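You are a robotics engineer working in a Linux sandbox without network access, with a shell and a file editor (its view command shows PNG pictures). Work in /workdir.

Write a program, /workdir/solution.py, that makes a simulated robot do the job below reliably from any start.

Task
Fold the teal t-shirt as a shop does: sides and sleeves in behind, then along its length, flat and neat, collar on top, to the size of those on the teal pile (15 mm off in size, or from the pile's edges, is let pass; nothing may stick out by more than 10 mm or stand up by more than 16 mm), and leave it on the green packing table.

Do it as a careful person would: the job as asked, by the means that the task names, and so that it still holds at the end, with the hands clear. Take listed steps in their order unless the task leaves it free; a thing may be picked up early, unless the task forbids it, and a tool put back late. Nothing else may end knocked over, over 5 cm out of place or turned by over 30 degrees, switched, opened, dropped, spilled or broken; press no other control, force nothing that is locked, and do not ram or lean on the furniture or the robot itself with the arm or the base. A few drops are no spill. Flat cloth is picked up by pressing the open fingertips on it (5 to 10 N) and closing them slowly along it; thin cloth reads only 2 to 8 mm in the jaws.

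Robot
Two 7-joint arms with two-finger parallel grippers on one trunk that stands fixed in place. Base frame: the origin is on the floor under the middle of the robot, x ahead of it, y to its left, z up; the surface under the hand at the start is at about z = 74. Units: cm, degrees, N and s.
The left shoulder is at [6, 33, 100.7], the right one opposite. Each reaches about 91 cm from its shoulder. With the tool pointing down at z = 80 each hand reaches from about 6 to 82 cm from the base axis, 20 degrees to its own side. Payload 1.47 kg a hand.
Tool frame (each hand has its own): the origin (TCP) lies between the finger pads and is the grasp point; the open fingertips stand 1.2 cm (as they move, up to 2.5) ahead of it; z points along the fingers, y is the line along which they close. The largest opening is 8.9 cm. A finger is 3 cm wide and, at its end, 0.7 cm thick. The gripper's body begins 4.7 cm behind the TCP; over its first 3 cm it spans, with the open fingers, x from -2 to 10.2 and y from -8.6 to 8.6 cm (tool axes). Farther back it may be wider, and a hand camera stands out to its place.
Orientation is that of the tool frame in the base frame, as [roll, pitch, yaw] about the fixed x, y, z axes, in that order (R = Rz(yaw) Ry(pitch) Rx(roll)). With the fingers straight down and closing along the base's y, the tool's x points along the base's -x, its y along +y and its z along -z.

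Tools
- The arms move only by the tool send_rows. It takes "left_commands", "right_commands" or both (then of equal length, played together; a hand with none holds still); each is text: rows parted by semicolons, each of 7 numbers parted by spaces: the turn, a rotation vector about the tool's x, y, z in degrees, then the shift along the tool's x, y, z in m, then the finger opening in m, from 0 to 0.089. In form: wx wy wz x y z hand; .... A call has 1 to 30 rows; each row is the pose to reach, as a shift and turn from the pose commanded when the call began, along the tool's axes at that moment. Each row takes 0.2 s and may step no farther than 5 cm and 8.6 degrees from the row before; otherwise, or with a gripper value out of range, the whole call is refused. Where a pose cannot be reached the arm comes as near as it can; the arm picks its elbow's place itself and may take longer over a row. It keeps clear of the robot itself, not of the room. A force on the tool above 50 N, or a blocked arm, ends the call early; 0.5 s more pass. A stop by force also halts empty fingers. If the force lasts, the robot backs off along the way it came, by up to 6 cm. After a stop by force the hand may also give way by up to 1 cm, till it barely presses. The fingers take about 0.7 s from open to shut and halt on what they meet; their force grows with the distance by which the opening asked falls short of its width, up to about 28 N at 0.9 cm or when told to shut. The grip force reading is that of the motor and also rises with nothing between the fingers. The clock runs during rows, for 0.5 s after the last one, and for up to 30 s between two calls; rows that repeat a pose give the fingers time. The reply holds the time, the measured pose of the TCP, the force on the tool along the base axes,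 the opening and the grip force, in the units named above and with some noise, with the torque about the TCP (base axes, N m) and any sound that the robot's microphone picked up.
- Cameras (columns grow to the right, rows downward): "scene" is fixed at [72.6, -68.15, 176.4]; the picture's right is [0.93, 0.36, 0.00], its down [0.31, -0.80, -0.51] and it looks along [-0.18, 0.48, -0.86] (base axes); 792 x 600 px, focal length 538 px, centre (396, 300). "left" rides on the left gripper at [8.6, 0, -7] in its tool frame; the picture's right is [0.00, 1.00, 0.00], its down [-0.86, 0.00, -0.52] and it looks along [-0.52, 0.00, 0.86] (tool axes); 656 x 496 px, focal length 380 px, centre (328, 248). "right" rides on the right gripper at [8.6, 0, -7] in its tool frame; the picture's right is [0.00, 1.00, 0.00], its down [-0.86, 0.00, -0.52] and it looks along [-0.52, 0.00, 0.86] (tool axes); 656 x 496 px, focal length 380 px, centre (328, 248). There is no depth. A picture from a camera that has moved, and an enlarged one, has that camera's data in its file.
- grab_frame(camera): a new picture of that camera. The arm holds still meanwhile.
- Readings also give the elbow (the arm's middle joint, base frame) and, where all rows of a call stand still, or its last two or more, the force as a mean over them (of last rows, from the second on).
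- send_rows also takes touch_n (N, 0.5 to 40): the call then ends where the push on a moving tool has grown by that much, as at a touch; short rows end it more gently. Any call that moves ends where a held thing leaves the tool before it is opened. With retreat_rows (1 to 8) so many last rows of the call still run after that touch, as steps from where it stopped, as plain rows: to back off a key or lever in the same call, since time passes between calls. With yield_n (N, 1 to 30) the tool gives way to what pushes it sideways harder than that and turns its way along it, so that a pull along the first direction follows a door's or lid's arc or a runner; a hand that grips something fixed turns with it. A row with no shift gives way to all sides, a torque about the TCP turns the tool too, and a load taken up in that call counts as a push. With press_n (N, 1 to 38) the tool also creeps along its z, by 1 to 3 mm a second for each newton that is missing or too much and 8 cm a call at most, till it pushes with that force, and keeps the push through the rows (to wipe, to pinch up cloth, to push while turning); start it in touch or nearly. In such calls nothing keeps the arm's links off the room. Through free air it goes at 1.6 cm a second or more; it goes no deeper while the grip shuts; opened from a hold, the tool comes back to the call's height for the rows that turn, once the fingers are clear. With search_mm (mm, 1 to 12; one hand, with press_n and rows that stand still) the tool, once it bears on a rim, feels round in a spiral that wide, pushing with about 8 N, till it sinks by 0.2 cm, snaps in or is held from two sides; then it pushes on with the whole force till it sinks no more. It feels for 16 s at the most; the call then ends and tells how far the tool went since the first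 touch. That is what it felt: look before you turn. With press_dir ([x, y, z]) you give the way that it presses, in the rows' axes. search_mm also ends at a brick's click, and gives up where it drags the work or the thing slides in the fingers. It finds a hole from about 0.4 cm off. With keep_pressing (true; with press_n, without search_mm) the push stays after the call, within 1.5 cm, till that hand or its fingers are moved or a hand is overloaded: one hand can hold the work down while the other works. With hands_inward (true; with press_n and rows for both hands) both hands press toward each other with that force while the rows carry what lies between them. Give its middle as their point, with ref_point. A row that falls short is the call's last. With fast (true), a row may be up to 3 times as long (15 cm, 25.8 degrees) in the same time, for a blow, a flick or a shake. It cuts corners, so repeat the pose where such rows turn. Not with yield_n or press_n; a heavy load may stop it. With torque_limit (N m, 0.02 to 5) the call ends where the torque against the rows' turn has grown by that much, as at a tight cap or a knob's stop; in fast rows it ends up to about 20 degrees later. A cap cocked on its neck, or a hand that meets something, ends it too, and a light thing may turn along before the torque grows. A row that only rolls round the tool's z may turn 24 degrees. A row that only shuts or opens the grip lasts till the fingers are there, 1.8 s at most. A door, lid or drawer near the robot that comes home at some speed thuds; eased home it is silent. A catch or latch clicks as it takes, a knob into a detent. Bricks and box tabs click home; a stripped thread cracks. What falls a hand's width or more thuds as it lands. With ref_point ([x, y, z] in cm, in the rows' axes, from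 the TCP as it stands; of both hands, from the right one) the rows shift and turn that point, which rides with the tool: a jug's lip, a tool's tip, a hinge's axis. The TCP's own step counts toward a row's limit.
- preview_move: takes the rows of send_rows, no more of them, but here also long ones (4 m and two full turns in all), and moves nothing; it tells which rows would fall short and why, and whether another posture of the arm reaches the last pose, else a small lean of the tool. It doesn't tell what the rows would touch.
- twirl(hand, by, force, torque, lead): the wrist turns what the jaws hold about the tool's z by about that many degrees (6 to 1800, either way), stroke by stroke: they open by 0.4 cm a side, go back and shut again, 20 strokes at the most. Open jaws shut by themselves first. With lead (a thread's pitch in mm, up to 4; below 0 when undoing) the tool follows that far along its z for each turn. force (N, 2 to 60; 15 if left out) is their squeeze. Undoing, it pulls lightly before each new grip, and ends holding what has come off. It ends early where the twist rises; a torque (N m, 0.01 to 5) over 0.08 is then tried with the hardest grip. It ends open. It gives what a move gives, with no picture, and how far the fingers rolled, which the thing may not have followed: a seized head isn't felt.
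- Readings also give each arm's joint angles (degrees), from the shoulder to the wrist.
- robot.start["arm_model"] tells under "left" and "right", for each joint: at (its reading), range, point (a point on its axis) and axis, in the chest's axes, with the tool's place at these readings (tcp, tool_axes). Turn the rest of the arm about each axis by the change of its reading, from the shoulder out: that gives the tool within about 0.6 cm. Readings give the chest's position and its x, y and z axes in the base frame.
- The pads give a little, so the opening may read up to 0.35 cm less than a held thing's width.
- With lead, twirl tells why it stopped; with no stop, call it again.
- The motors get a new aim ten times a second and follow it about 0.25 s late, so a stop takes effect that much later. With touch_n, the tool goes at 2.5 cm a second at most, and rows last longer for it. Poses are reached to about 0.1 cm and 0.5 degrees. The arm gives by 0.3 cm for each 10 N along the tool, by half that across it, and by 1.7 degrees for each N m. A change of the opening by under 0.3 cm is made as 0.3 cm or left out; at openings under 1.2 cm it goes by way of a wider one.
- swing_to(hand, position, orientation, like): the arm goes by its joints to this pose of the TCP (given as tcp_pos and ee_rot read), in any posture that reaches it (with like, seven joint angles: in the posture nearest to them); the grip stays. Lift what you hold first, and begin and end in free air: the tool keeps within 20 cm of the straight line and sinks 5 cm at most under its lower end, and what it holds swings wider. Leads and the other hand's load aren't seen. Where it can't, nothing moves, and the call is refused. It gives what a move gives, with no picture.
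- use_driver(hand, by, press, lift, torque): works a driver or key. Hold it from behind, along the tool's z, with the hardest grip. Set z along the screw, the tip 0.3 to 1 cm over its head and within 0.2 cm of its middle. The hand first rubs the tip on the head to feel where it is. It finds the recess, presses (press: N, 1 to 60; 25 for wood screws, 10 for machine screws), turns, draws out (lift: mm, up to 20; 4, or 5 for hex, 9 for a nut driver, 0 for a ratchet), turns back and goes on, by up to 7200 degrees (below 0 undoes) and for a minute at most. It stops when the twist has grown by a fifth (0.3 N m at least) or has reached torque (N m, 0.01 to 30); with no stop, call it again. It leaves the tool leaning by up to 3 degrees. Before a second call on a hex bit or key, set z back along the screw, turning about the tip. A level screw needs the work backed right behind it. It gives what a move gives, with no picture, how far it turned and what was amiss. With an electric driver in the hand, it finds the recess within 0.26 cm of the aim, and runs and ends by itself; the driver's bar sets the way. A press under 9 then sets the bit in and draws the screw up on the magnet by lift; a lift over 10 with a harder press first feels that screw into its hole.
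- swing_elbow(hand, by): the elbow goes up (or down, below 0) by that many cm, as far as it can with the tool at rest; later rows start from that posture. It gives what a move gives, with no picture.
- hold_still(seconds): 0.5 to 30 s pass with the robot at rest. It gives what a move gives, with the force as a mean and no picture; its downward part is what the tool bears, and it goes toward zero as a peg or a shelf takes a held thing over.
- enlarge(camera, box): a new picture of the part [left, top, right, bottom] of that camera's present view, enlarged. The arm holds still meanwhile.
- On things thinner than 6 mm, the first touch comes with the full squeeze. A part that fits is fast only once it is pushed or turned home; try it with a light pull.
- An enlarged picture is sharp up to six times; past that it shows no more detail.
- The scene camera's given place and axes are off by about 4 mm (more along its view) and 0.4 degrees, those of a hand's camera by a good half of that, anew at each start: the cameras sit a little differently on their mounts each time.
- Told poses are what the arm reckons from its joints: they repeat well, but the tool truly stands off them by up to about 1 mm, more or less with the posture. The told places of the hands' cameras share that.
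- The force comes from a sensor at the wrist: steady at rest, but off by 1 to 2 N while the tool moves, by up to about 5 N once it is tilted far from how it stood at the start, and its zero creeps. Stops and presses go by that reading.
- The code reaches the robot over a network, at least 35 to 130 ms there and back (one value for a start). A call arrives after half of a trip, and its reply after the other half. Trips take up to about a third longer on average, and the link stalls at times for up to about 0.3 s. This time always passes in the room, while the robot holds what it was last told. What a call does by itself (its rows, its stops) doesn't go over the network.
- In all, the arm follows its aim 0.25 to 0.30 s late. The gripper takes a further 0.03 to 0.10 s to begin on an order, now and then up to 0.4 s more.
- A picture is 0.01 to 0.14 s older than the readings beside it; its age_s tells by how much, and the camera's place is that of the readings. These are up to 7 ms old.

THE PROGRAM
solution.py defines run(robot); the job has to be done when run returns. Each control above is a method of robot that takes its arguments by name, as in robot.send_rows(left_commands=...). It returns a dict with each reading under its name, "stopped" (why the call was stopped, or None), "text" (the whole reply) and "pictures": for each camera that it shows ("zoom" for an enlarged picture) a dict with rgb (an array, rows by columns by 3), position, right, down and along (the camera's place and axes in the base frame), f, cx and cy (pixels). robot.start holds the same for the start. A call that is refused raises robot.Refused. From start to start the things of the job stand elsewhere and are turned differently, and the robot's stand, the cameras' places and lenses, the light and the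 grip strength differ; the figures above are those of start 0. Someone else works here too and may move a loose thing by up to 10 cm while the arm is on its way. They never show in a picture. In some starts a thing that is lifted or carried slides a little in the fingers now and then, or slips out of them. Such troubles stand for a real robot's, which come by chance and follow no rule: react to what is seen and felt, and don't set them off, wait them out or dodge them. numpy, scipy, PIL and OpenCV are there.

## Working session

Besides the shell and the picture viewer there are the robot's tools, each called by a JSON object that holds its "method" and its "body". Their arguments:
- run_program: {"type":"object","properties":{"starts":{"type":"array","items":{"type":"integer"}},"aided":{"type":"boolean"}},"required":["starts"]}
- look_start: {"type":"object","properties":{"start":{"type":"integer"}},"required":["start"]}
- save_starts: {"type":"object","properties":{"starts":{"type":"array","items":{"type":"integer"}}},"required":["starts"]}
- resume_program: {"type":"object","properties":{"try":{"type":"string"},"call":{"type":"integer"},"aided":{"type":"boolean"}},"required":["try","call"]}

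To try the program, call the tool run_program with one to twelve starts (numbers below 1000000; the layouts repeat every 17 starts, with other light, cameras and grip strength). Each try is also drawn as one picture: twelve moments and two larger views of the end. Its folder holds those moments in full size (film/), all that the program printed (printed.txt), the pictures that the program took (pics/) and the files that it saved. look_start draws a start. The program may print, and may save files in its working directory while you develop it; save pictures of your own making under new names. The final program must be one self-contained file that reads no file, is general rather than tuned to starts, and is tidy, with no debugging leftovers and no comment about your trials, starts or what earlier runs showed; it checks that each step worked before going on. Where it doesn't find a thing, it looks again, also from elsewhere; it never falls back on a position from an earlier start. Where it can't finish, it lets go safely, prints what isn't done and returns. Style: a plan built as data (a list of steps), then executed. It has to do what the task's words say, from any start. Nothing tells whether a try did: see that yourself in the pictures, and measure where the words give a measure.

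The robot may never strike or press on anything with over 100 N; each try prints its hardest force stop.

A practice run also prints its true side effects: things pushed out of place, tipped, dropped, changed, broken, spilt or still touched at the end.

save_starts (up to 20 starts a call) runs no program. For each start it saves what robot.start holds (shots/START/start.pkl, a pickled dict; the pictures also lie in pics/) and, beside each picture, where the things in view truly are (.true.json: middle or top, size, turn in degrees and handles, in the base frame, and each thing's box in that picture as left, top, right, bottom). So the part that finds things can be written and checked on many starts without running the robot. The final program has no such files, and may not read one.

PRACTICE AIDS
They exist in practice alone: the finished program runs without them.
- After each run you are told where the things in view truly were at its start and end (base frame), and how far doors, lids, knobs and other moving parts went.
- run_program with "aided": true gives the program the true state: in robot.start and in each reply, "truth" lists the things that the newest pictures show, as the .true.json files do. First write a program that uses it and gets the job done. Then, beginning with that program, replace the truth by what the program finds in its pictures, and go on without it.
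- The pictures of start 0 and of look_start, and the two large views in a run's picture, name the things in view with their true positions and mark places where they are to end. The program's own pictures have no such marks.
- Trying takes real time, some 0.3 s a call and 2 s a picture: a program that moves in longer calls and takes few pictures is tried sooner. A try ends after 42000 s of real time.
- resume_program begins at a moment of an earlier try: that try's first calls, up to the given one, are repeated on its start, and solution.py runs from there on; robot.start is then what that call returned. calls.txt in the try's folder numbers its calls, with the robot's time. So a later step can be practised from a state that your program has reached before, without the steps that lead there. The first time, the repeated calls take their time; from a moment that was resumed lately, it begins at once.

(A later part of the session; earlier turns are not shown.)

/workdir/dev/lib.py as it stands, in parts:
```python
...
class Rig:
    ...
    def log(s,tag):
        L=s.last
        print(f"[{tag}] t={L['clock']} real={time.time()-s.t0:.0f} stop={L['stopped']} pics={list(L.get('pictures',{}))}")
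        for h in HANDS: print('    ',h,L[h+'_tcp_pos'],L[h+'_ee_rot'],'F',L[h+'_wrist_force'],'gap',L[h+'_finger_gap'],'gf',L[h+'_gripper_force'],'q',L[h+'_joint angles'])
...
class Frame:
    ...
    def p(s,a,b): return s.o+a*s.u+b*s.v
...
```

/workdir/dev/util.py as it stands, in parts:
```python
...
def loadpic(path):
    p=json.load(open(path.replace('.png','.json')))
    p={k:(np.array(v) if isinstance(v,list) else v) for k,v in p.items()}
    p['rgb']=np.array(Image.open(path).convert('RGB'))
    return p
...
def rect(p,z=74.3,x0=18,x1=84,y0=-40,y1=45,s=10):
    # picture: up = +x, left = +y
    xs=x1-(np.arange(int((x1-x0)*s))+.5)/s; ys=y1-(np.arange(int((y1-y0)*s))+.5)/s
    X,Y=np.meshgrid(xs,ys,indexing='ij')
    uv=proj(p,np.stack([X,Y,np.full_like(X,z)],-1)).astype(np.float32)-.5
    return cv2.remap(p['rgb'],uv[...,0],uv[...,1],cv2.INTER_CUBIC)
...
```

{"method": "run_program", "body": {"starts": [0,2,4,8], "aided": true}}

```text
start 0: the program ran to its end; ended at 51 s after 34 calls; force stops 0; side effects: none; picture: runs/007_start0/film.png
truly, at the start (base frame, cm): green packing table top [52.5, 8.0, 74.0], turned 90.0 degrees; teal t-shirt middle [47.7, 12.5, 74.2], its own corners (two of the hem, then the upper outer ends) [[34.4, 34.2, 74.2], [64.4, 31.7, 74.3], [69.8, 0.5, 74.3], [23.9, 4.4, 74.3]], the middle of its top edge [46.1, -5.4, 74.2], 100% lying open; folded teal t-shirt middle [37.1, -25.9, 77.0], turned -77.0 degrees; folded teal t-shirt middle [37.5, -25.0, 75.0], turned -80.0 degrees; yellow polishing cloth middle [68.5, 55.1, 76.3], its own corners [[65.3, 56.3, 74.7], [66.2, 48.7, 74.1], [70.3, 59.1, 78.3], [73.0, 68.9, 73.7]], 22% lying open
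truly, at the end (base frame, cm): green packing table top [52.5, 8.0, 74.0], turned 90.0 degrees; teal t-shirt middle [41.0, 12.9, 74.7], its own corners (two of the hem, then the upper outer ends) [[36.1, 33.2, 75.3], [44.4, 32.7, 75.5], [39.2, 2.1, 77.0], [44.3, 3.1, 74.6]], the middle of its top edge [41.2, -5.0, 74.2], 56% lying open; folded teal t-shirt middle [37.1, -25.9, 77.0], turned -77.0 degrees; folded teal t-shirt middle [37.5, -25.0, 75.0], turned -80.0 degrees; yellow polishing cloth middle [68.5, 55.1, 76.3], its own corners [[65.3, 56.3, 74.7], [66.2, 48.7, 74.1], [70.3, 59.1, 78.3], [73.0, 68.9, 73.7]], 22% lying open; white laundry tub middle [68.3, -32.9, 78.2], turned -95.0 degrees
'lies_open': 0.55, 'neck': [41.2, -5.0, 74.2]}
[release] t=41.9 real=635 stop=None pics=[]
     left [39.84, 31.09, 82.32] [154.7, 0.1, 90.1] F [0.0, 0.1, -0.3] gap 2.97 gf 0.0 q [-13.1, -15.9, 33.9, 169.8, 60.6, -0.3, 51.2]
     right [35.54, 8.36, 82.61] [155.1, 0.1, 58.5] F [0.0, -0.1, 0.2] gap 2.97 gf 0.0 q [61.6, 20.5, 1.7, 116.6, -33.8, 50.5, 28.3]
[overview] t=45.2 real=638 stop=None pics=[]
     left [40.93, 13.07, 113.92] [180.0, -20.0, 89.9] F [0.2, 0.2, -0.2] gap 8.88 gf 0.1 q [-56.6, -31.1, 71.1, 92.8, 9.8, 102.0, 102.3]
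     right [40.03, -24.92, 100.0] [179.6, -0.1, 89.9] F [-0.2, 0.2, 0.0] gap 2.97 gf 0.0 q [47.6, -29.0, -28.9, 135.2, -14.4, 70.8, -63.4]
   pic left 1.0s
   truth {'name': 'teal t-shirt', 'centre': [41.0, 12.9, 74.7], 'corners': [[32.3, 33.3, 74.2], [33.4, -4.6, 74.4], [48.8, -4.7, 74.9], [49.6, 33.2, 74.3]], 'top_z': 77.7, 'own_corners': [[36.1, 33.2, 75.3], [44.4, 32.7, 75.5], [39.2, 2.1, 77.0], [44.3, 3.1, 74.6]], 'lies_open': 0.56, 'neck': [41.2, -5.0, 74.2]}
FAR v0 -0.1 edge [8.8, 8.9, 9.1, 9.1, 9.2, 8.9, 8.8, 8.6, 8.3] other [8.8, 8.9, 9.0, 8.8, 8.9, 8.7, 8.6, 8.4, 8.1] neck 39.6
strip widths [17.5, 17.8, 18.1, 17.9, 18.0, 17.6, 17.4, 16.6] len 39.64239218184068
[survey] t=47.0 real=640 stop=None pics=[]
     left [36.08, 13.32, 108.0] [-179.9, -24.9, 89.7] F [0.3, 0.4, -0.2] gap 8.88 gf 0.1 q [-43.7, -40.3, 64.6, 109.3, 11.6, 96.7, 103.1]
     right [39.99, -24.91, 100.0] [179.6, -0.1, 89.9] F [-0.1, 0.3, 0.1] gap 2.97 gf 0.0 q [47.6, -29.0, -28.9, 135.3, -14.4, 70.8, -63.3]
[survey] t=48.3 real=642 stop=None pics=[]
     left [46.16, 13.43, 108.07] [-179.8, -25.0, 90.1] F [0.1, 0.1, 0.0] gap 8.88 gf 0.0 q [-72.9, -33.9, 86.7, 93.2, 9.4, 94.7, 101.8]
     right [39.99, -24.91, 100.0] [179.6, -0.1, 89.9] F [0.0, -0.1, 0.1] gap 2.97 gf 0.0 q [47.6, -29.1, -28.8, 135.3, -14.4, 70.8, -63.3]
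[] t=50.5 real=645 stop=None pics=[]
     left [41.09, 38.57, 85.96] [179.7, 29.9, 90.1] F [-0.1, 0.0, -0.1] gap 8.88 gf 0.0 q [-55.8, -3.5, 31.5, 140.8, 33.9, 60.2, 43.8]
     right [39.98, -24.95, 99.95] [179.6, -0.1, 89.9] F [-0.2, -0.1, -0.1] gap 2.97 gf 0.0 q [47.5, -29.1, -28.9, 135.4, -14.4, 70.8, -63.3]
   pic left 1.1s
   truth {'name': 'teal t-shirt', 'centre': [41.0, 12.9, 74.7], 'corners': [[32.3, 33.3, 74.2], [33.4, -4.6, 74.4], [48.8, -4.7, 74.9], [49.6, 33.2, 74.3]], 'top_z': 77.7, 'own_corners': [[36.1, 33.2, 75.3], [44.4, 32.7, 75.5], [39.2, 2.1, 77.0], [44.3, 3.1, 74.6]], 'lies_open': 0.56, 'neck': [41.2, -5.0, 74.2]}

start 2: the program ran to its end; ended at 43 s after 34 calls; force stops 0; side effects: none; picture: runs/007_start2/film.png
truly, at the start (base frame, cm): green packing table top [52.4, 8.0, 74.0], turned 90.0 degrees; teal t-shirt middle [47.7, 12.6, 74.2], its own corners (two of the hem, then the upper outer ends) [[31.3, 31.9, 74.2], [61.3, 34.0, 74.3], [71.4, 4.0, 74.3], [25.5, 0.8, 74.3]], the middle of its top edge [49.0, -5.4, 74.2], 100% lying open; folded teal t-shirt middle [35.6, -23.6, 77.0], turned -99.0 degrees; folded teal t-shirt middle [36.0, -23.2, 75.0], turned -102.0 degrees; yellow polishing cloth middle [68.5, 55.1, 76.3], its own corners [[65.3, 56.4, 74.7], [66.2, 48.8, 74.1], [70.3, 59.1, 78.3], [73.0, 69.0, 73.7]], 22% lying open; white laundry tub middle [65.3, -27.5, 78.2], turned -96.0 degrees
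truly, at the end (base frame, cm): green packing table top [52.4, 8.0, 74.0], turned 90.0 degrees; teal t-shirt middle [41.2, 11.8, 74.7], its own corners (two of the hem, then the upper outer ends) [[32.4, 33.1, 75.8], [40.6, 29.5, 76.3], [39.5, -0.2, 76.3], [47.1, 5.0, 74.8]], the middle of its top edge [40.9, -6.3, 74.2], 53% lying open; folded teal t-shirt middle [35.6, -23.6, 77.0], turned -99.0 degrees; folded teal t-shirt middle [36.0, -23.2, 75.0], turned -102.0 degrees; yellow polishing cloth middle [68.5, 55.1, 76.3], its own corners [[65.3, 56.4, 74.7], [66.2, 48.8, 74.1], [70.3, 59.1, 78.3], [73.0, 69.0, 73.7]], 22% lying open; white laundry tub middle [65.3, -27.5, 78.2], turned -96.0 degrees
[47.2, 5.1, 74.8]], 'lies_open': 0.52, 'neck': [40.9, -6.3, 74.2]}
[release] t=37.3 real=600 stop=None pics=[]
     left [36.75, 28.58, 83.57] [150.0, -0.1, 90.1] F [0.2, 0.7, 0.6] gap 4.0 gf 0.1 q [148.3, 49.2, -109.3, 173.8, 93.1, 26.3, 44.0]
     right [38.86, 5.18, 82.28] [180.0, 0.2, 62.7] F [-0.1, -0.2, -0.3] gap 3.0 gf 0.1 q [39.8, 18.1, 9.8, 119.6, -4.5, 42.8, -10.2]
[overview] t=38.1 real=603 stop=None pics=[]
     left [36.76, 28.58, 83.67] [150.0, -0.1, 90.0] F [-0.2, 0.3, 0.7] gap 4.0 gf 0.1 q [148.5, 49.5, -109.6, 173.8, 92.8, 26.5, 44.3]
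     right [38.9, 5.12, 85.16] [180.0, 0.2, 62.7] F [0.0, -0.4, -0.4] gap 3.0 gf 0.0 q [39.3, 15.0, 10.3, 118.4, -3.6, 47.0, -10.9]
   pic left 0.8s
   truth {'name': 'teal t-shirt', 'centre': [41.2, 11.8, 74.7], 'corners': [[30.8, 32.6, 74.5], [35.8, -7.5, 74.6], [49.4, -5.7, 75.2], [48.6, 31.3, 75.2]], 'top_z': 77.1, 'own_corners': [[32.4, 33.1, 75.8], [40.6, 29.5, 76.3], [39.5, -0.2, 76.3], [47.1, 5.0, 74.8]], 'lies_open': 0.53, 'neck': [40.9, -6.3, 74.2]}
FAR v0 0.8 edge [8.0, 8.2, 8.4, 6.2, 6.8, 8.0, 8.4, 9.2, 8.7] other [10.5, 10.1, 9.6, 3.9, 5.1, 5.6, 0.7, -2.2, -5.1] neck 39.7
strip widths [14.5, 18.2, 17.9, 10.3, 12.0, 12.7, 9.3, 5.4] len 40.72842667069113
[survey] t=39.8 real=606 stop=None pics=[]
     left [36.84, 17.5, 100.76] [170.3, -17.7, 91.9] F [-0.2, 0.3, -0.1] gap 8.88 gf 0.2 q [136.5, 63.3, -121.6, 133.0, 32.5, 81.3, 86.5]
     right [38.89, 5.14, 85.16] [-179.9, 0.2, 62.7] F [-0.1, -0.3, 0.0] gap 3.05 gf 0.0 q [39.3, 15.0, 10.3, 118.4, -3.6, 47.0, -10.9]
[survey] t=40.7 real=607 stop=None pics=[]
     left [36.84, 17.4, 100.77] [170.6, -17.6, 91.5] F [0.0, -0.3, 0.1] gap 8.88 gf 0.1 q [136.3, 63.0, -121.5, 132.7, 32.5, 81.4, 86.2]
     right [38.88, 5.13, 85.16] [-179.9, 0.2, 62.7] F [-0.2, -0.2, 0.0] gap 3.05 gf 0.1 q [39.4, 15.0, 10.3, 118.4, -3.6, 47.0, -10.9]
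[] t=42.7 real=610 stop=None pics=[]
     left [39.49, 37.57, 85.96] [179.8, 30.3, 89.9] F [0.1, 0.6, 0.5] gap 8.88 gf 0.0 q [115.3, 7.9, -139.6, 143.9, 37.3, 62.1, 41.0]
     right [38.89, 5.13, 85.16] [180.0, 0.2, 62.7] F [-0.3, -0.6, -0.2] gap 3.0 gf 0.1 q [39.4, 15.0, 10.3, 118.4, -3.6, 47.0, -10.9]
   pic left 1.2s
   truth {'name': 'teal t-shirt', 'centre': [41.2, 11.8, 74.7], 'corners': [[30.8, 32.6, 74.5], [35.8, -7.5, 74.6], [49.4, -5.7, 75.2], [48.6, 31.3, 75.2]], 'top_z': 77.1, 'own_corners': [[32.4, 33.1, 75.8], [40.6, 29.5, 76.3], [39.5, -0.2, 76.3], [47.1, 5.0, 74.8]], 'lies_open': 0.53, 'neck': [40.9, -6.3, 74.2]}

start 4: the program ran to its end; ended at 49 s after 34 calls; force stops 0; side effects: none; picture: runs/007_start4/film.png
truly, at the start (base frame, cm): green packing table top [52.4, 8.0, 74.0], turned 90.0 degrees; teal t-shirt middle [47.7, 12.6, 74.2], its own corners (two of the hem, then the upper outer ends) [[33.2, 33.5, 74.2], [63.3, 32.6, 74.3], [70.4, 1.7, 74.3], [24.4, 3.1, 74.3]], the middle of its top edge [47.1, -5.5, 74.2], 100% lying open; folded teal t-shirt middle [35.7, -23.9, 77.0], turned -91.0 degrees; folded teal t-shirt middle [36.2, -23.4, 75.0], turned -94.0 degrees; yellow polishing cloth middle [68.5, 55.1, 76.3], its own corners [[65.3, 56.4, 74.7], [66.2, 48.8, 74.1], [70.3, 59.1, 78.3], [73.0, 69.0, 73.7]], 22% lying open; white laundry tub middle [66.5, -27.5, 78.2], turned -76.0 degrees
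truly, at the end (base frame, cm): green packing table top [52.4, 8.0, 74.0], turned 90.0 degrees; teal t-shirt middle [40.8, 11.5, 74.6], its own corners (two of the hem, then the upper outer ends) [[32.6, 32.8, 76.0], [40.8, 29.8, 76.1], [35.5, 1.1, 75.8], [44.8, 3.8, 75.2]], the middle of its top edge [41.4, -6.3, 74.2], 55% lying open; folded teal t-shirt middle [35.7, -23.9, 77.0], turned -91.0 degrees; folded teal t-shirt middle [36.2, -23.4, 75.0], turned -94.0 degrees; yellow polishing cloth middle [68.5, 55.1, 76.3], its own corners [[65.3, 56.4, 74.7], [66.2, 48.8, 74.1], [70.3, 59.1, 78.3], [73.0, 69.0, 73.7]], 22% lying open; white laundry tub middle [66.5, -27.5, 78.2], turned -76.0 degrees
75.2]], 'lies_open': 0.55, 'neck': [41.4, -6.3, 74.2]}
[release] t=41.3 real=788 stop=None pics=[]
     left [37.26, 28.28, 82.79] [-180.0, -0.2, 90.0] F [0.1, 0.0, 0.0] gap 4.05 gf 0.1 q [31.7, -16.5, -24.7, 158.4, -11.6, 37.3, 107.2]
     right [34.41, 5.34, 82.56] [154.9, 0.0, 62.2] F [0.0, -0.3, -0.1] gap 3.04 gf 0.1 q [58.2, 14.8, 4.3, 125.3, -37.4, 46.6, 27.9]
[overview] t=44.5 real=791 stop=None pics=[]
     left [41.03, 13.1, 114.02] [180.0, -19.7, 90.2] F [0.0, 0.3, -0.1] gap 8.83 gf 0.0 q [38.7, -3.3, 0.7, 91.9, -15.5, 103.8, 127.5]
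     right [40.06, -24.95, 99.94] [180.0, -0.1, 90.0] F [0.2, 0.3, 0.0] gap 3.04 gf 0.0 q [46.2, -28.2, -28.0, 134.9, -13.4, 70.9, -64.4]
   pic left 0.7s
   truth {'name': 'teal t-shirt', 'centre': [40.8, 11.5, 74.6], 'corners': [[31.6, 32.6, 74.3], [32.8, -4.9, 74.8], [49.1, -6.5, 74.8], [48.7, 31.3, 74.4]], 'top_z': 76.2, 'own_corners': [[32.6, 32.8, 76.0], [40.8, 29.8, 76.1], [35.5, 1.1, 75.8], [44.8, 3.8, 75.2]], 'lies_open': 0.55, 'neck': [41.4, -6.3, 74.2]}
FAR v0 0.7 edge [7.5, 7.8, 7.8, 7.9, 8.0, 8.2, 8.2, 8.2, 8.0] other [9.8, 9.9, 9.4, 9.3, 9.0, 8.9, 8.8, 8.7, 8.7] neck 40.7
strip widths [17.4, 17.6, 17.3, 17.3, 17.0, 17.1, 17.0, 16.8] len 40.45174492964147
[survey] t=45.6 real=793 stop=None pics=[]
     left [35.41, 12.24, 108.04] [179.8, -25.1, 89.7] F [-0.1, 0.4, 0.2] gap 8.83 gf 0.1 q [41.5, -9.1, 5.3, 108.2, -16.6, 99.1, 136.3]
     right [40.06, -24.95, 99.94] [180.0, -0.1, 90.0] F [0.1, 0.5, 0.0] gap 3.04 gf 0.0 q [46.2, -28.1, -28.0, 134.9, -13.4, 70.9, -64.4]
[survey] t=47.0 real=795 stop=None pics=[]
     left [45.53, 12.17, 107.92] [-179.7, -25.1, 90.1] F [0.0, 0.2, 0.0] gap 8.83 gf 0.0 q [37.0, 5.9, 1.8, 91.9, -19.5, 98.3, 128.9]
     right [40.06, -24.97, 99.93] [180.0, -0.1, 90.0] F [0.2, 0.3, -0.2] gap 3.04 gf 0.1 q [46.2, -28.2, -28.0, 134.9, -13.4, 70.8, -64.3]
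[] t=49.4 real=798 stop=None pics=[]
     left [39.9, 37.21, 85.97] [179.7, 30.4, 89.7] F [-0.2, 0.0, 0.1] gap 8.83 gf 0.1 q [33.7, -10.7, -56.1, 144.9, 23.9, 55.0, 52.5]
     right [40.06, -24.94, 99.93] [180.0, -0.1, 90.0] F [0.1, 0.2, -0.2] gap 3.04 gf 0.1 q [46.2, -28.1, -27.9, 134.9, -13.4, 70.8, -64.3]
   pic left 0.7s
   truth {'name': 'teal t-shirt', 'centre': [40.8, 11.5, 74.6], 'corners': [[31.6, 32.6, 74.3], [32.8, -4.9, 74.8], [49.1, -6.5, 74.8], [48.7, 31.3, 74.4]], 'top_z': 76.2, 'own_corners': [[32.6, 32.8, 76.0], [40.8, 29.8, 76.1], [35.5, 1.1, 75.8], [44.8, 3.8, 75.2]], 'lies_open': 0.55, 'neck': [41.4, -6.3, 74.2]}

start 8: the program ran to its end; ended at 49 s after 34 calls; force stops 0; side effects: none; picture: runs/007_start8/film.png
truly, at the start (base frame, cm): green packing table top [52.4, 8.0, 74.0], turned 90.0 degrees; teal t-shirt middle [47.7, 12.6, 74.2], its own corners (two of the hem, then the upper outer ends) [[32.9, 33.2, 74.2], [63.0, 32.8, 74.3], [70.6, 2.1, 74.3], [24.5, 2.7, 74.3]], the middle of its top edge [47.5, -5.5, 74.2], 100% lying open; folded teal t-shirt middle [36.7, -23.5, 77.0], turned -104.0 degrees; white laundry tub middle [65.0, -31.7, 78.2], turned -87.0 degrees; yellow polishing cloth middle [68.5, 55.1, 76.3], its own corners [[65.3, 56.4, 74.7], [66.2, 48.8, 74.1], [70.3, 59.1, 78.3], [73.0, 69.0, 73.7]], 22% lying open
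truly, at the end (base frame, cm): green packing table top [52.4, 8.0, 74.0], turned 90.0 degrees; teal t-shirt middle [41.1, 13.1, 74.6], its own corners (two of the hem, then the upper outer ends) [[36.0, 33.2, 76.3], [44.3, 32.6, 76.5], [36.7, 3.6, 75.8], [45.9, 3.8, 74.7]], the middle of its top edge [41.4, -4.8, 74.2], 57% lying open; folded teal t-shirt middle [36.7, -23.5, 77.0], turned -104.0 degrees; folded teal t-shirt middle [37.1, -23.1, 75.0], turned -106.0 degrees; yellow polishing cloth middle [68.5, 55.1, 76.3], its own corners [[65.3, 56.4, 74.7], [66.2, 48.8, 74.1], [70.3, 59.1, 78.3], [73.0, 69.0, 73.7]], 22% lying open; white laundry tub middle [65.0, -31.7, 78.2], turned -87.0 degrees
ies_open': 0.57, 'neck': [41.4, -4.8, 74.2]}
[release] t=40.9 real=661 stop=None pics=[]
     left [40.44, 29.32, 82.26] [155.0, 0.3, 89.9] F [-0.6, -0.1, 0.1] gap 3.04 gf 0.0 q [-20.8, -15.6, 44.8, 167.7, 62.7, 1.0, 52.6]
     right [36.85, 8.38, 82.33] [-180.0, 0.2, 57.8] F [-0.2, 0.4, 0.3] gap 3.04 gf 0.2 q [44.3, 20.1, 9.5, 116.6, -4.7, 43.9, -1.2]
[overview] t=43.6 real=663 stop=None pics=[]
     left [41.06, 12.96, 113.96] [-180.0, -20.3, 90.3] F [-0.2, 0.4, -0.2] gap 8.89 gf 0.0 q [-59.1, -33.0, 71.8, 91.8, 11.5, 102.9, 101.1]
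     right [39.98, -25.05, 100.03] [179.8, -0.2, 90.1] F [-0.3, 0.3, 0.0] gap 3.04 gf 0.1 q [28.3, -25.7, -13.0, 135.5, -5.9, 69.4, -71.6]
   pic left 1.0s
   truth {'name': 'teal t-shirt', 'centre': [41.1, 13.1, 74.6], 'corners': [[32.0, 33.3, 74.2], [32.9, -4.0, 75.1], [49.2, -4.4, 74.4], [49.5, 33.3, 75.3]], 'top_z': 76.6, 'own_corners': [[36.0, 33.2, 76.3], [44.3, 32.6, 76.5], [36.7, 3.6, 75.8], [45.9, 3.8, 74.7]], 'lies_open': 0.57, 'neck': [41.4, -4.8, 74.2]}
FAR v0 -0.3 edge [8.7, 8.7, 8.8, 8.9, 8.9, 9.0, 8.9, 8.9, 8.7] other [9.3, 9.2, 9.1, 8.9, 8.8, 8.5, 8.3, 8.3, 8.1] neck 39.3
strip widths [18.0, 18.0, 18.0, 17.8, 17.8, 17.5, 17.3, 16.9] len 39.20718596026877
[survey] t=44.9 real=666 stop=None pics=[]
     left [36.12, 13.67, 108.03] [-179.9, -24.7, 89.8] F [-0.3, -0.3, -0.1] gap 8.89 gf 0.1 q [-45.5, -43.3, 64.0, 109.7, 13.7, 97.1, 100.2]
     right [40.02, -25.0, 99.99] [179.9, 0.1, 90.0] F [-0.1, -0.3, 0.1] gap 3.04 gf 0.1 q [28.3, -25.4, -12.8, 135.3, -6.0, 69.5, -71.3]
[survey] t=46.3 real=668 stop=None pics=[]
     left [46.11, 13.63, 108.05] [-179.9, -25.3, 89.9] F [-0.4, -0.4, 0.0] gap 8.89 gf 0.1 q [-72.6, -36.0, 85.0, 93.7, 10.9, 94.8, 100.0]
     right [40.04, -24.97, 100.01] [179.8, 0.1, 90.0] F [-0.2, 0.2, 0.1] gap 3.04 gf 0.1 q [28.3, -25.4, -12.8, 135.3, -6.0, 69.4, -71.3]
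[] t=48.6 real=670 stop=None pics=[]
     left [40.57, 38.61, 85.88] [179.9, 30.2, 89.9] F [-0.1, 0.2, 0.4] gap 8.89 gf 0.0 q [-57.2, -4.0, 32.4, 141.4, 34.1, 60.8, 42.9]
     right [40.05, -24.97, 99.99] [179.8, 0.1, 90.0] F [0.0, -0.4, -0.1] gap 3.04 gf 0.0 q [28.3, -25.4, -12.8, 135.3, -6.0, 69.5, -71.3]
   pic left 1.2s
   truth {'name': 'teal t-shirt', 'centre': [41.1, 13.1, 74.6], 'corners': [[32.0, 33.3, 74.2], [32.9, -4.0, 75.1], [49.2, -4.4, 74.4], [49.5, 33.3, 75.3]], 'top_z': 76.6, 'own_corners': [[36.0, 33.2, 76.3], [44.3, 32.6, 76.5], [36.7, 3.6, 75.8], [45.9, 3.8, 74.7]], 'lies_open': 0.57, 'neck': [41.4, -4.8, 74.2]}
```

```bash
cd /workdir; cat > dev/mont.py <<'E'
import sys,glob,os
from PIL import Image, ImageDraw
# mont.py cols width run:idx,idx ...   (idx = order among the program's pictures; negative from the end; none = all)
cols=int(sys.argv[1]); w=int(sys.argv[2]); fs=[]
for a in sys.argv[3:]:
    r,_,ids=a.partition(':')
    runs=sorted(glob.glob(f'/workdir/runs/{r}')) or sorted(glob.glob(f'/workdir/runs/{r}*'))
    for run in runs:
        al=[f for f in sorted(glob.glob(f'{run}/pics/*.png')) if '/000_' not in f]
        for i in (ids.split(',') if ids else range(len(al))):
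            try: fs.append(al[int(i)])
            except ValueError: fs.append(sorted(glob.glob(f'{run}/{i}'))[0])
            except IndexError: fs.append(None)
h=int(w*.757); W=Image.new('RGB',(w*cols,h*((len(fs)+cols-1)//cols)))
for j,f in enumerate(fs):
    if not f: continue
    im=Image.open(f).convert('RGB'); k=min(w/im.width,h/im.height); im=im.resize((int(im.width*k),int(im.height*k)),Image.LANCZOS); ImageDraw.Draw(im).text((4,4),f.split('/')[3]+' '+os.path.basename(f),fill=(255,255,0)); W.paste(im,((j%cols)*w,(j//cols)*h))
W.save('/workdir/pics/m.png'); print(W.size)
E
python3 dev/mont.py 7 280 007_start0 007_start2 007_start4 007_start8; grep -A2 '^\[pinch' runs/007*/printed.txt | grep -o 'start.\|left.*gf [0-9.]*\|right.*gf [0-9.]*' | paste - - | cut -c1-140
```

```text
(1960, 1688)
start0	start0
left [36.83, 32.18, 76.69] [-179.9, 0.1, 85.5] F [-2.8, 0.2, 8.0] gap 0.45 gf 4.8	start0
right [27.65, 6.99, 76.74] [-179.8, -0.4, 53.8] F [-2.8, 1.0, 7.9] gap 0.48 gf 5.6	start0
start0	left [53.97, 31.06, 76.71] [-180.0, 0.2, 90.0] F [1.6, 0.4, 5.1] gap 0.45 gf 3.8
start0	right [60.4, 5.12, 76.71] [179.6, -0.4, 121.3] F [1.6, 0.8, 5.1] gap 0.45 gf 3.3
start2	start2
left [32.92, 30.11, 76.64] [179.9, -0.1, 93.9] F [-4.2, -2.1, 14.4] gap 0.0 gf 22.5	start2
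right [28.81, 3.94, 76.7] [179.9, -0.5, 63.0] F [-2.6, 0.0, 8.2] gap 0.4 gf 28.0	start2
start2	left [55.84, 28.59, 76.75] [179.2, 0.0, 89.8] F [1.7, 0.0, 5.7] gap 0.45 gf 6.5
start2	right [60.26, 2.72, 76.69] [179.6, -0.1, 117.6] F [1.6, 0.8, 5.1] gap 0.45 gf 5.7
start4	start4
left [34.65, 31.43, 76.68] [-180.0, -0.4, 88.3] F [-0.5, 0.5, 5.2] gap 0.0 gf 23.3	start4
right [27.8, 5.55, 76.67] [-179.9, 0.0, 56.7] F [-2.4, -0.3, 8.0] gap 0.39 gf 27.3	start4
start4	left [56.7, 28.17, 76.75] [179.2, 0.0, 90.0] F [1.9, 0.3, 5.5] gap 0.48 gf 3.6
start4	right [60.87, 2.38, 76.7] [179.5, -0.1, 117.6] F [1.7, 1.1, 6.0] gap 0.53 gf 6.8
start8	start8
left [36.01, 29.21, 76.73] [180.0, 0.2, 89.1] F [-2.4, -0.7, 7.0] gap 0.45 gf 7.1	start8
right [28.32, 5.58, 76.76] [179.8, -0.1, 58.1] F [-3.0, 1.0, 7.7] gap 0.49 gf 5.9	start8
start8	left [52.8, 29.37, 76.77] [179.5, 0.0, 90.3] F [2.3, 0.4, 5.9] gap 0.45 gf 7.0
start8	right [60.29, 5.46, 76.76] [179.3, -0.3, 121.8] F [1.7, 1.7, 6.7] gap 0.49 gf 7.6
```

View /workdir/pics/m.png

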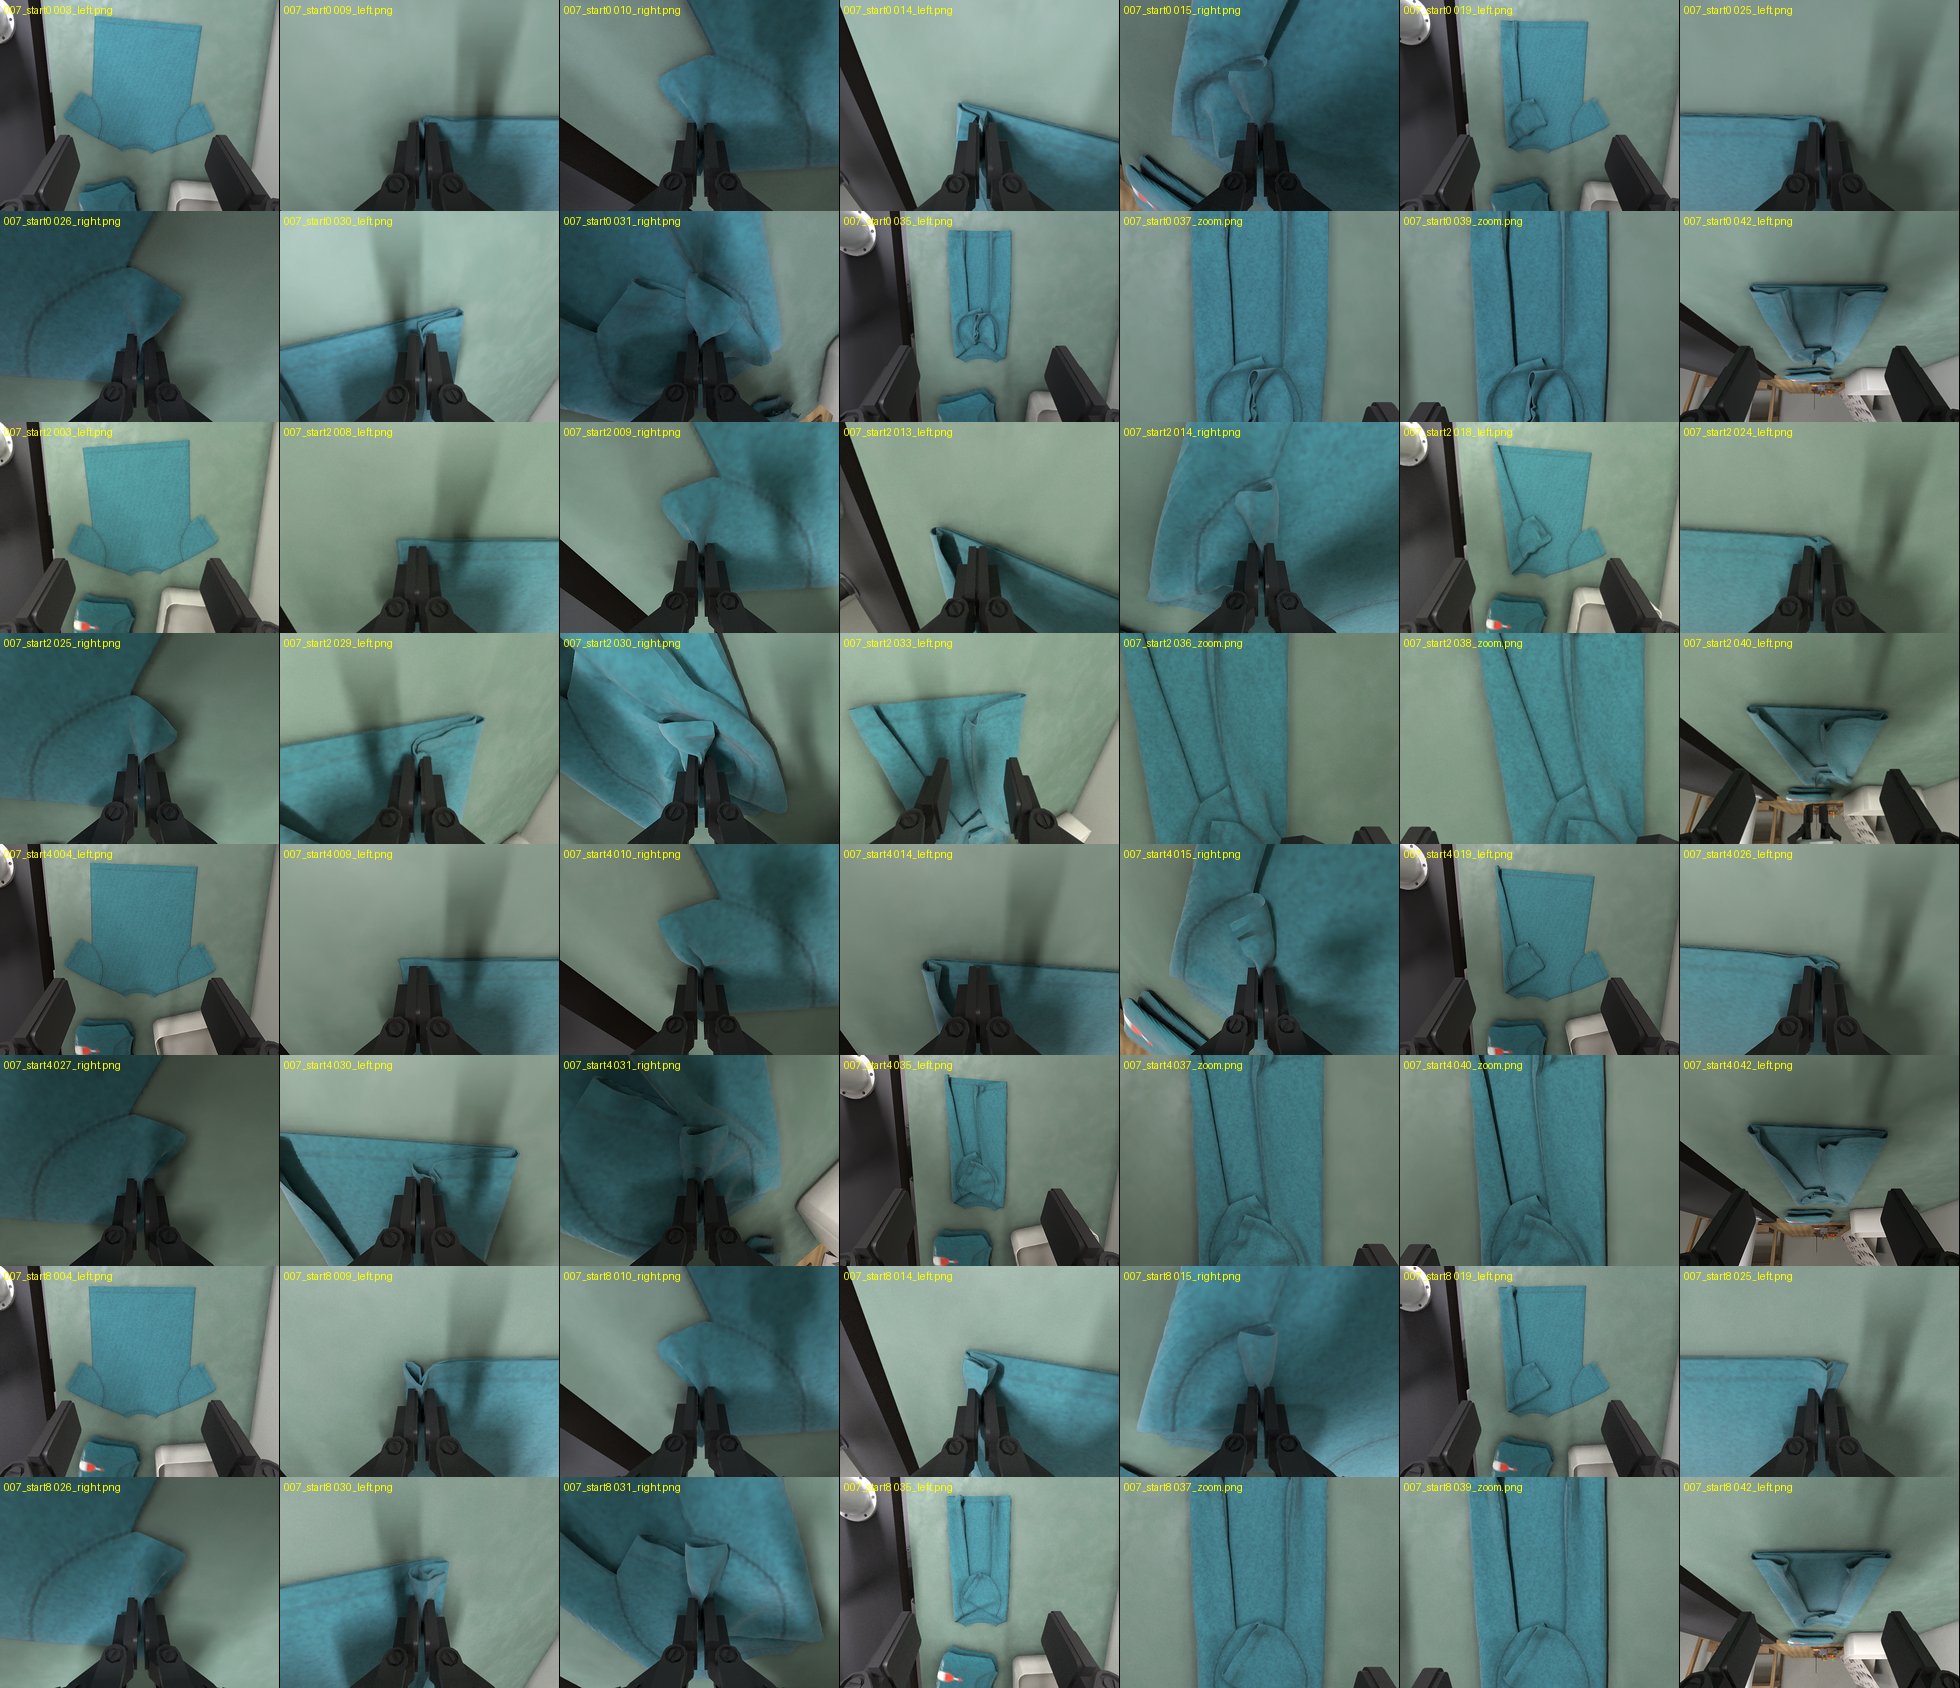

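```bash
cd /workdir; cat > dev/stereo.py <<'E'
import sys,glob; sys.path.insert(0,'/workdir/dev')
from util import *
def height_map(pics,x0,x1,y0,y1,zs=np.arange(73.4,79.01,.1),s=10,win=1.0):
    g=[dict(p,rgb=p['rgb'].astype(np.float32).mean(2)) for p in pics]
    sc=[]
    blur=lambda a,k:cv2.GaussianBlur(a,(0,0),k)
    for z in zs:
        ims=[np.log(np.maximum(rect(p,z,x0,x1,y0,y1,s),0)+8) for p in g]
        ims=[blur(i,.8)-blur(i,4) for i in ims]
        ims=[i/np.sqrt(blur(i*i,3)+1e-5) for i in ims]
        a,b=ims[:2]; k=win*s/2
        sc.append(blur(a*b,k)/np.sqrt(blur(a*a,k)*blur(b*b,k)+1e-9))
    sc=np.array(sc); i=sc.argmax(0); return zs[i],sc.max(0)
def show(pics,box,name,lo=74,hi=78):
    H,Q=height_map(pics,*box)
    col=cv2.applyColorMap(np.clip((H-lo)/(hi-lo)*255,0,255).astype(np.uint8),cv2.COLORMAP_TURBO)[...,::-1].copy()
    col[Q<.35]//=4
    for r in range(10,H.shape[0],30):
        for c in range(10,H.shape[1]-20,40):
            if Q[r,c]>.35: cv2.putText(col,f'{H[r,c]-74:.1f}',(c-8,r+4),0,.33,(255,255,255),1)
    im=rect(pics[0],75,*box); cv2.putText(im,name,(3,12),0,.4,(255,255,0),1)
    return np.hstack([im,col])
if __name__=='__main__':
    box=[float(v) for v in sys.argv[1].split(',')]; out=[]
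    for a in sys.argv[2:]:
        r,_,ids=a.partition(':')
        for run in sorted(glob.glob(f'/workdir/runs/{r}')):
            al=[f for f in sorted(glob.glob(f'{run}/pics/*.png')) if '/000_' not in f]
            out.append(show([loadpic(al[int(i)]) for i in ids.split(',')],box,run.split('/')[-1]))
    n=2 if box[3]-box[2]<40 and len(out)>1 else 1
    out+= [out[0]*0]*(-len(out)%n)
    Image.fromarray(np.vstack([np.hstack(out[i:i+n]) for i in range(0,len(out),n)])).save('/workdir/pics/s.png')
E
time python3 dev/stereo.py 29,53,-8,36 007_start0:-3,-2 007_start8:-3,-2 007_start4:-3,-2
python3 - <<'E'
from PIL import Image
import glob
W=Image.new('RGB',(1400,1000))
for j,r in enumerate(['0','8']):
    f=sorted(glob.glob(f'/workdir/runs/007_start{r}/pics/*.png'))[-1]
    W.paste(Image.open(f).crop((150,140,500,390)).resize((700,500),Image.LANCZOS),(j*700,0))
    f=sorted(glob.glob(f'/workdir/runs/007_start{r}/pics/*.png'))[-4]
    W.paste(Image.open(f).crop((200,190,430,355)).resize((700,500),Image.LANCZOS),(j*700,500))
W.save('/workdir/pics/m.png')
E
```

```text
real	0m2.319s
user	0m2.255s
sys	0m0.375s
```

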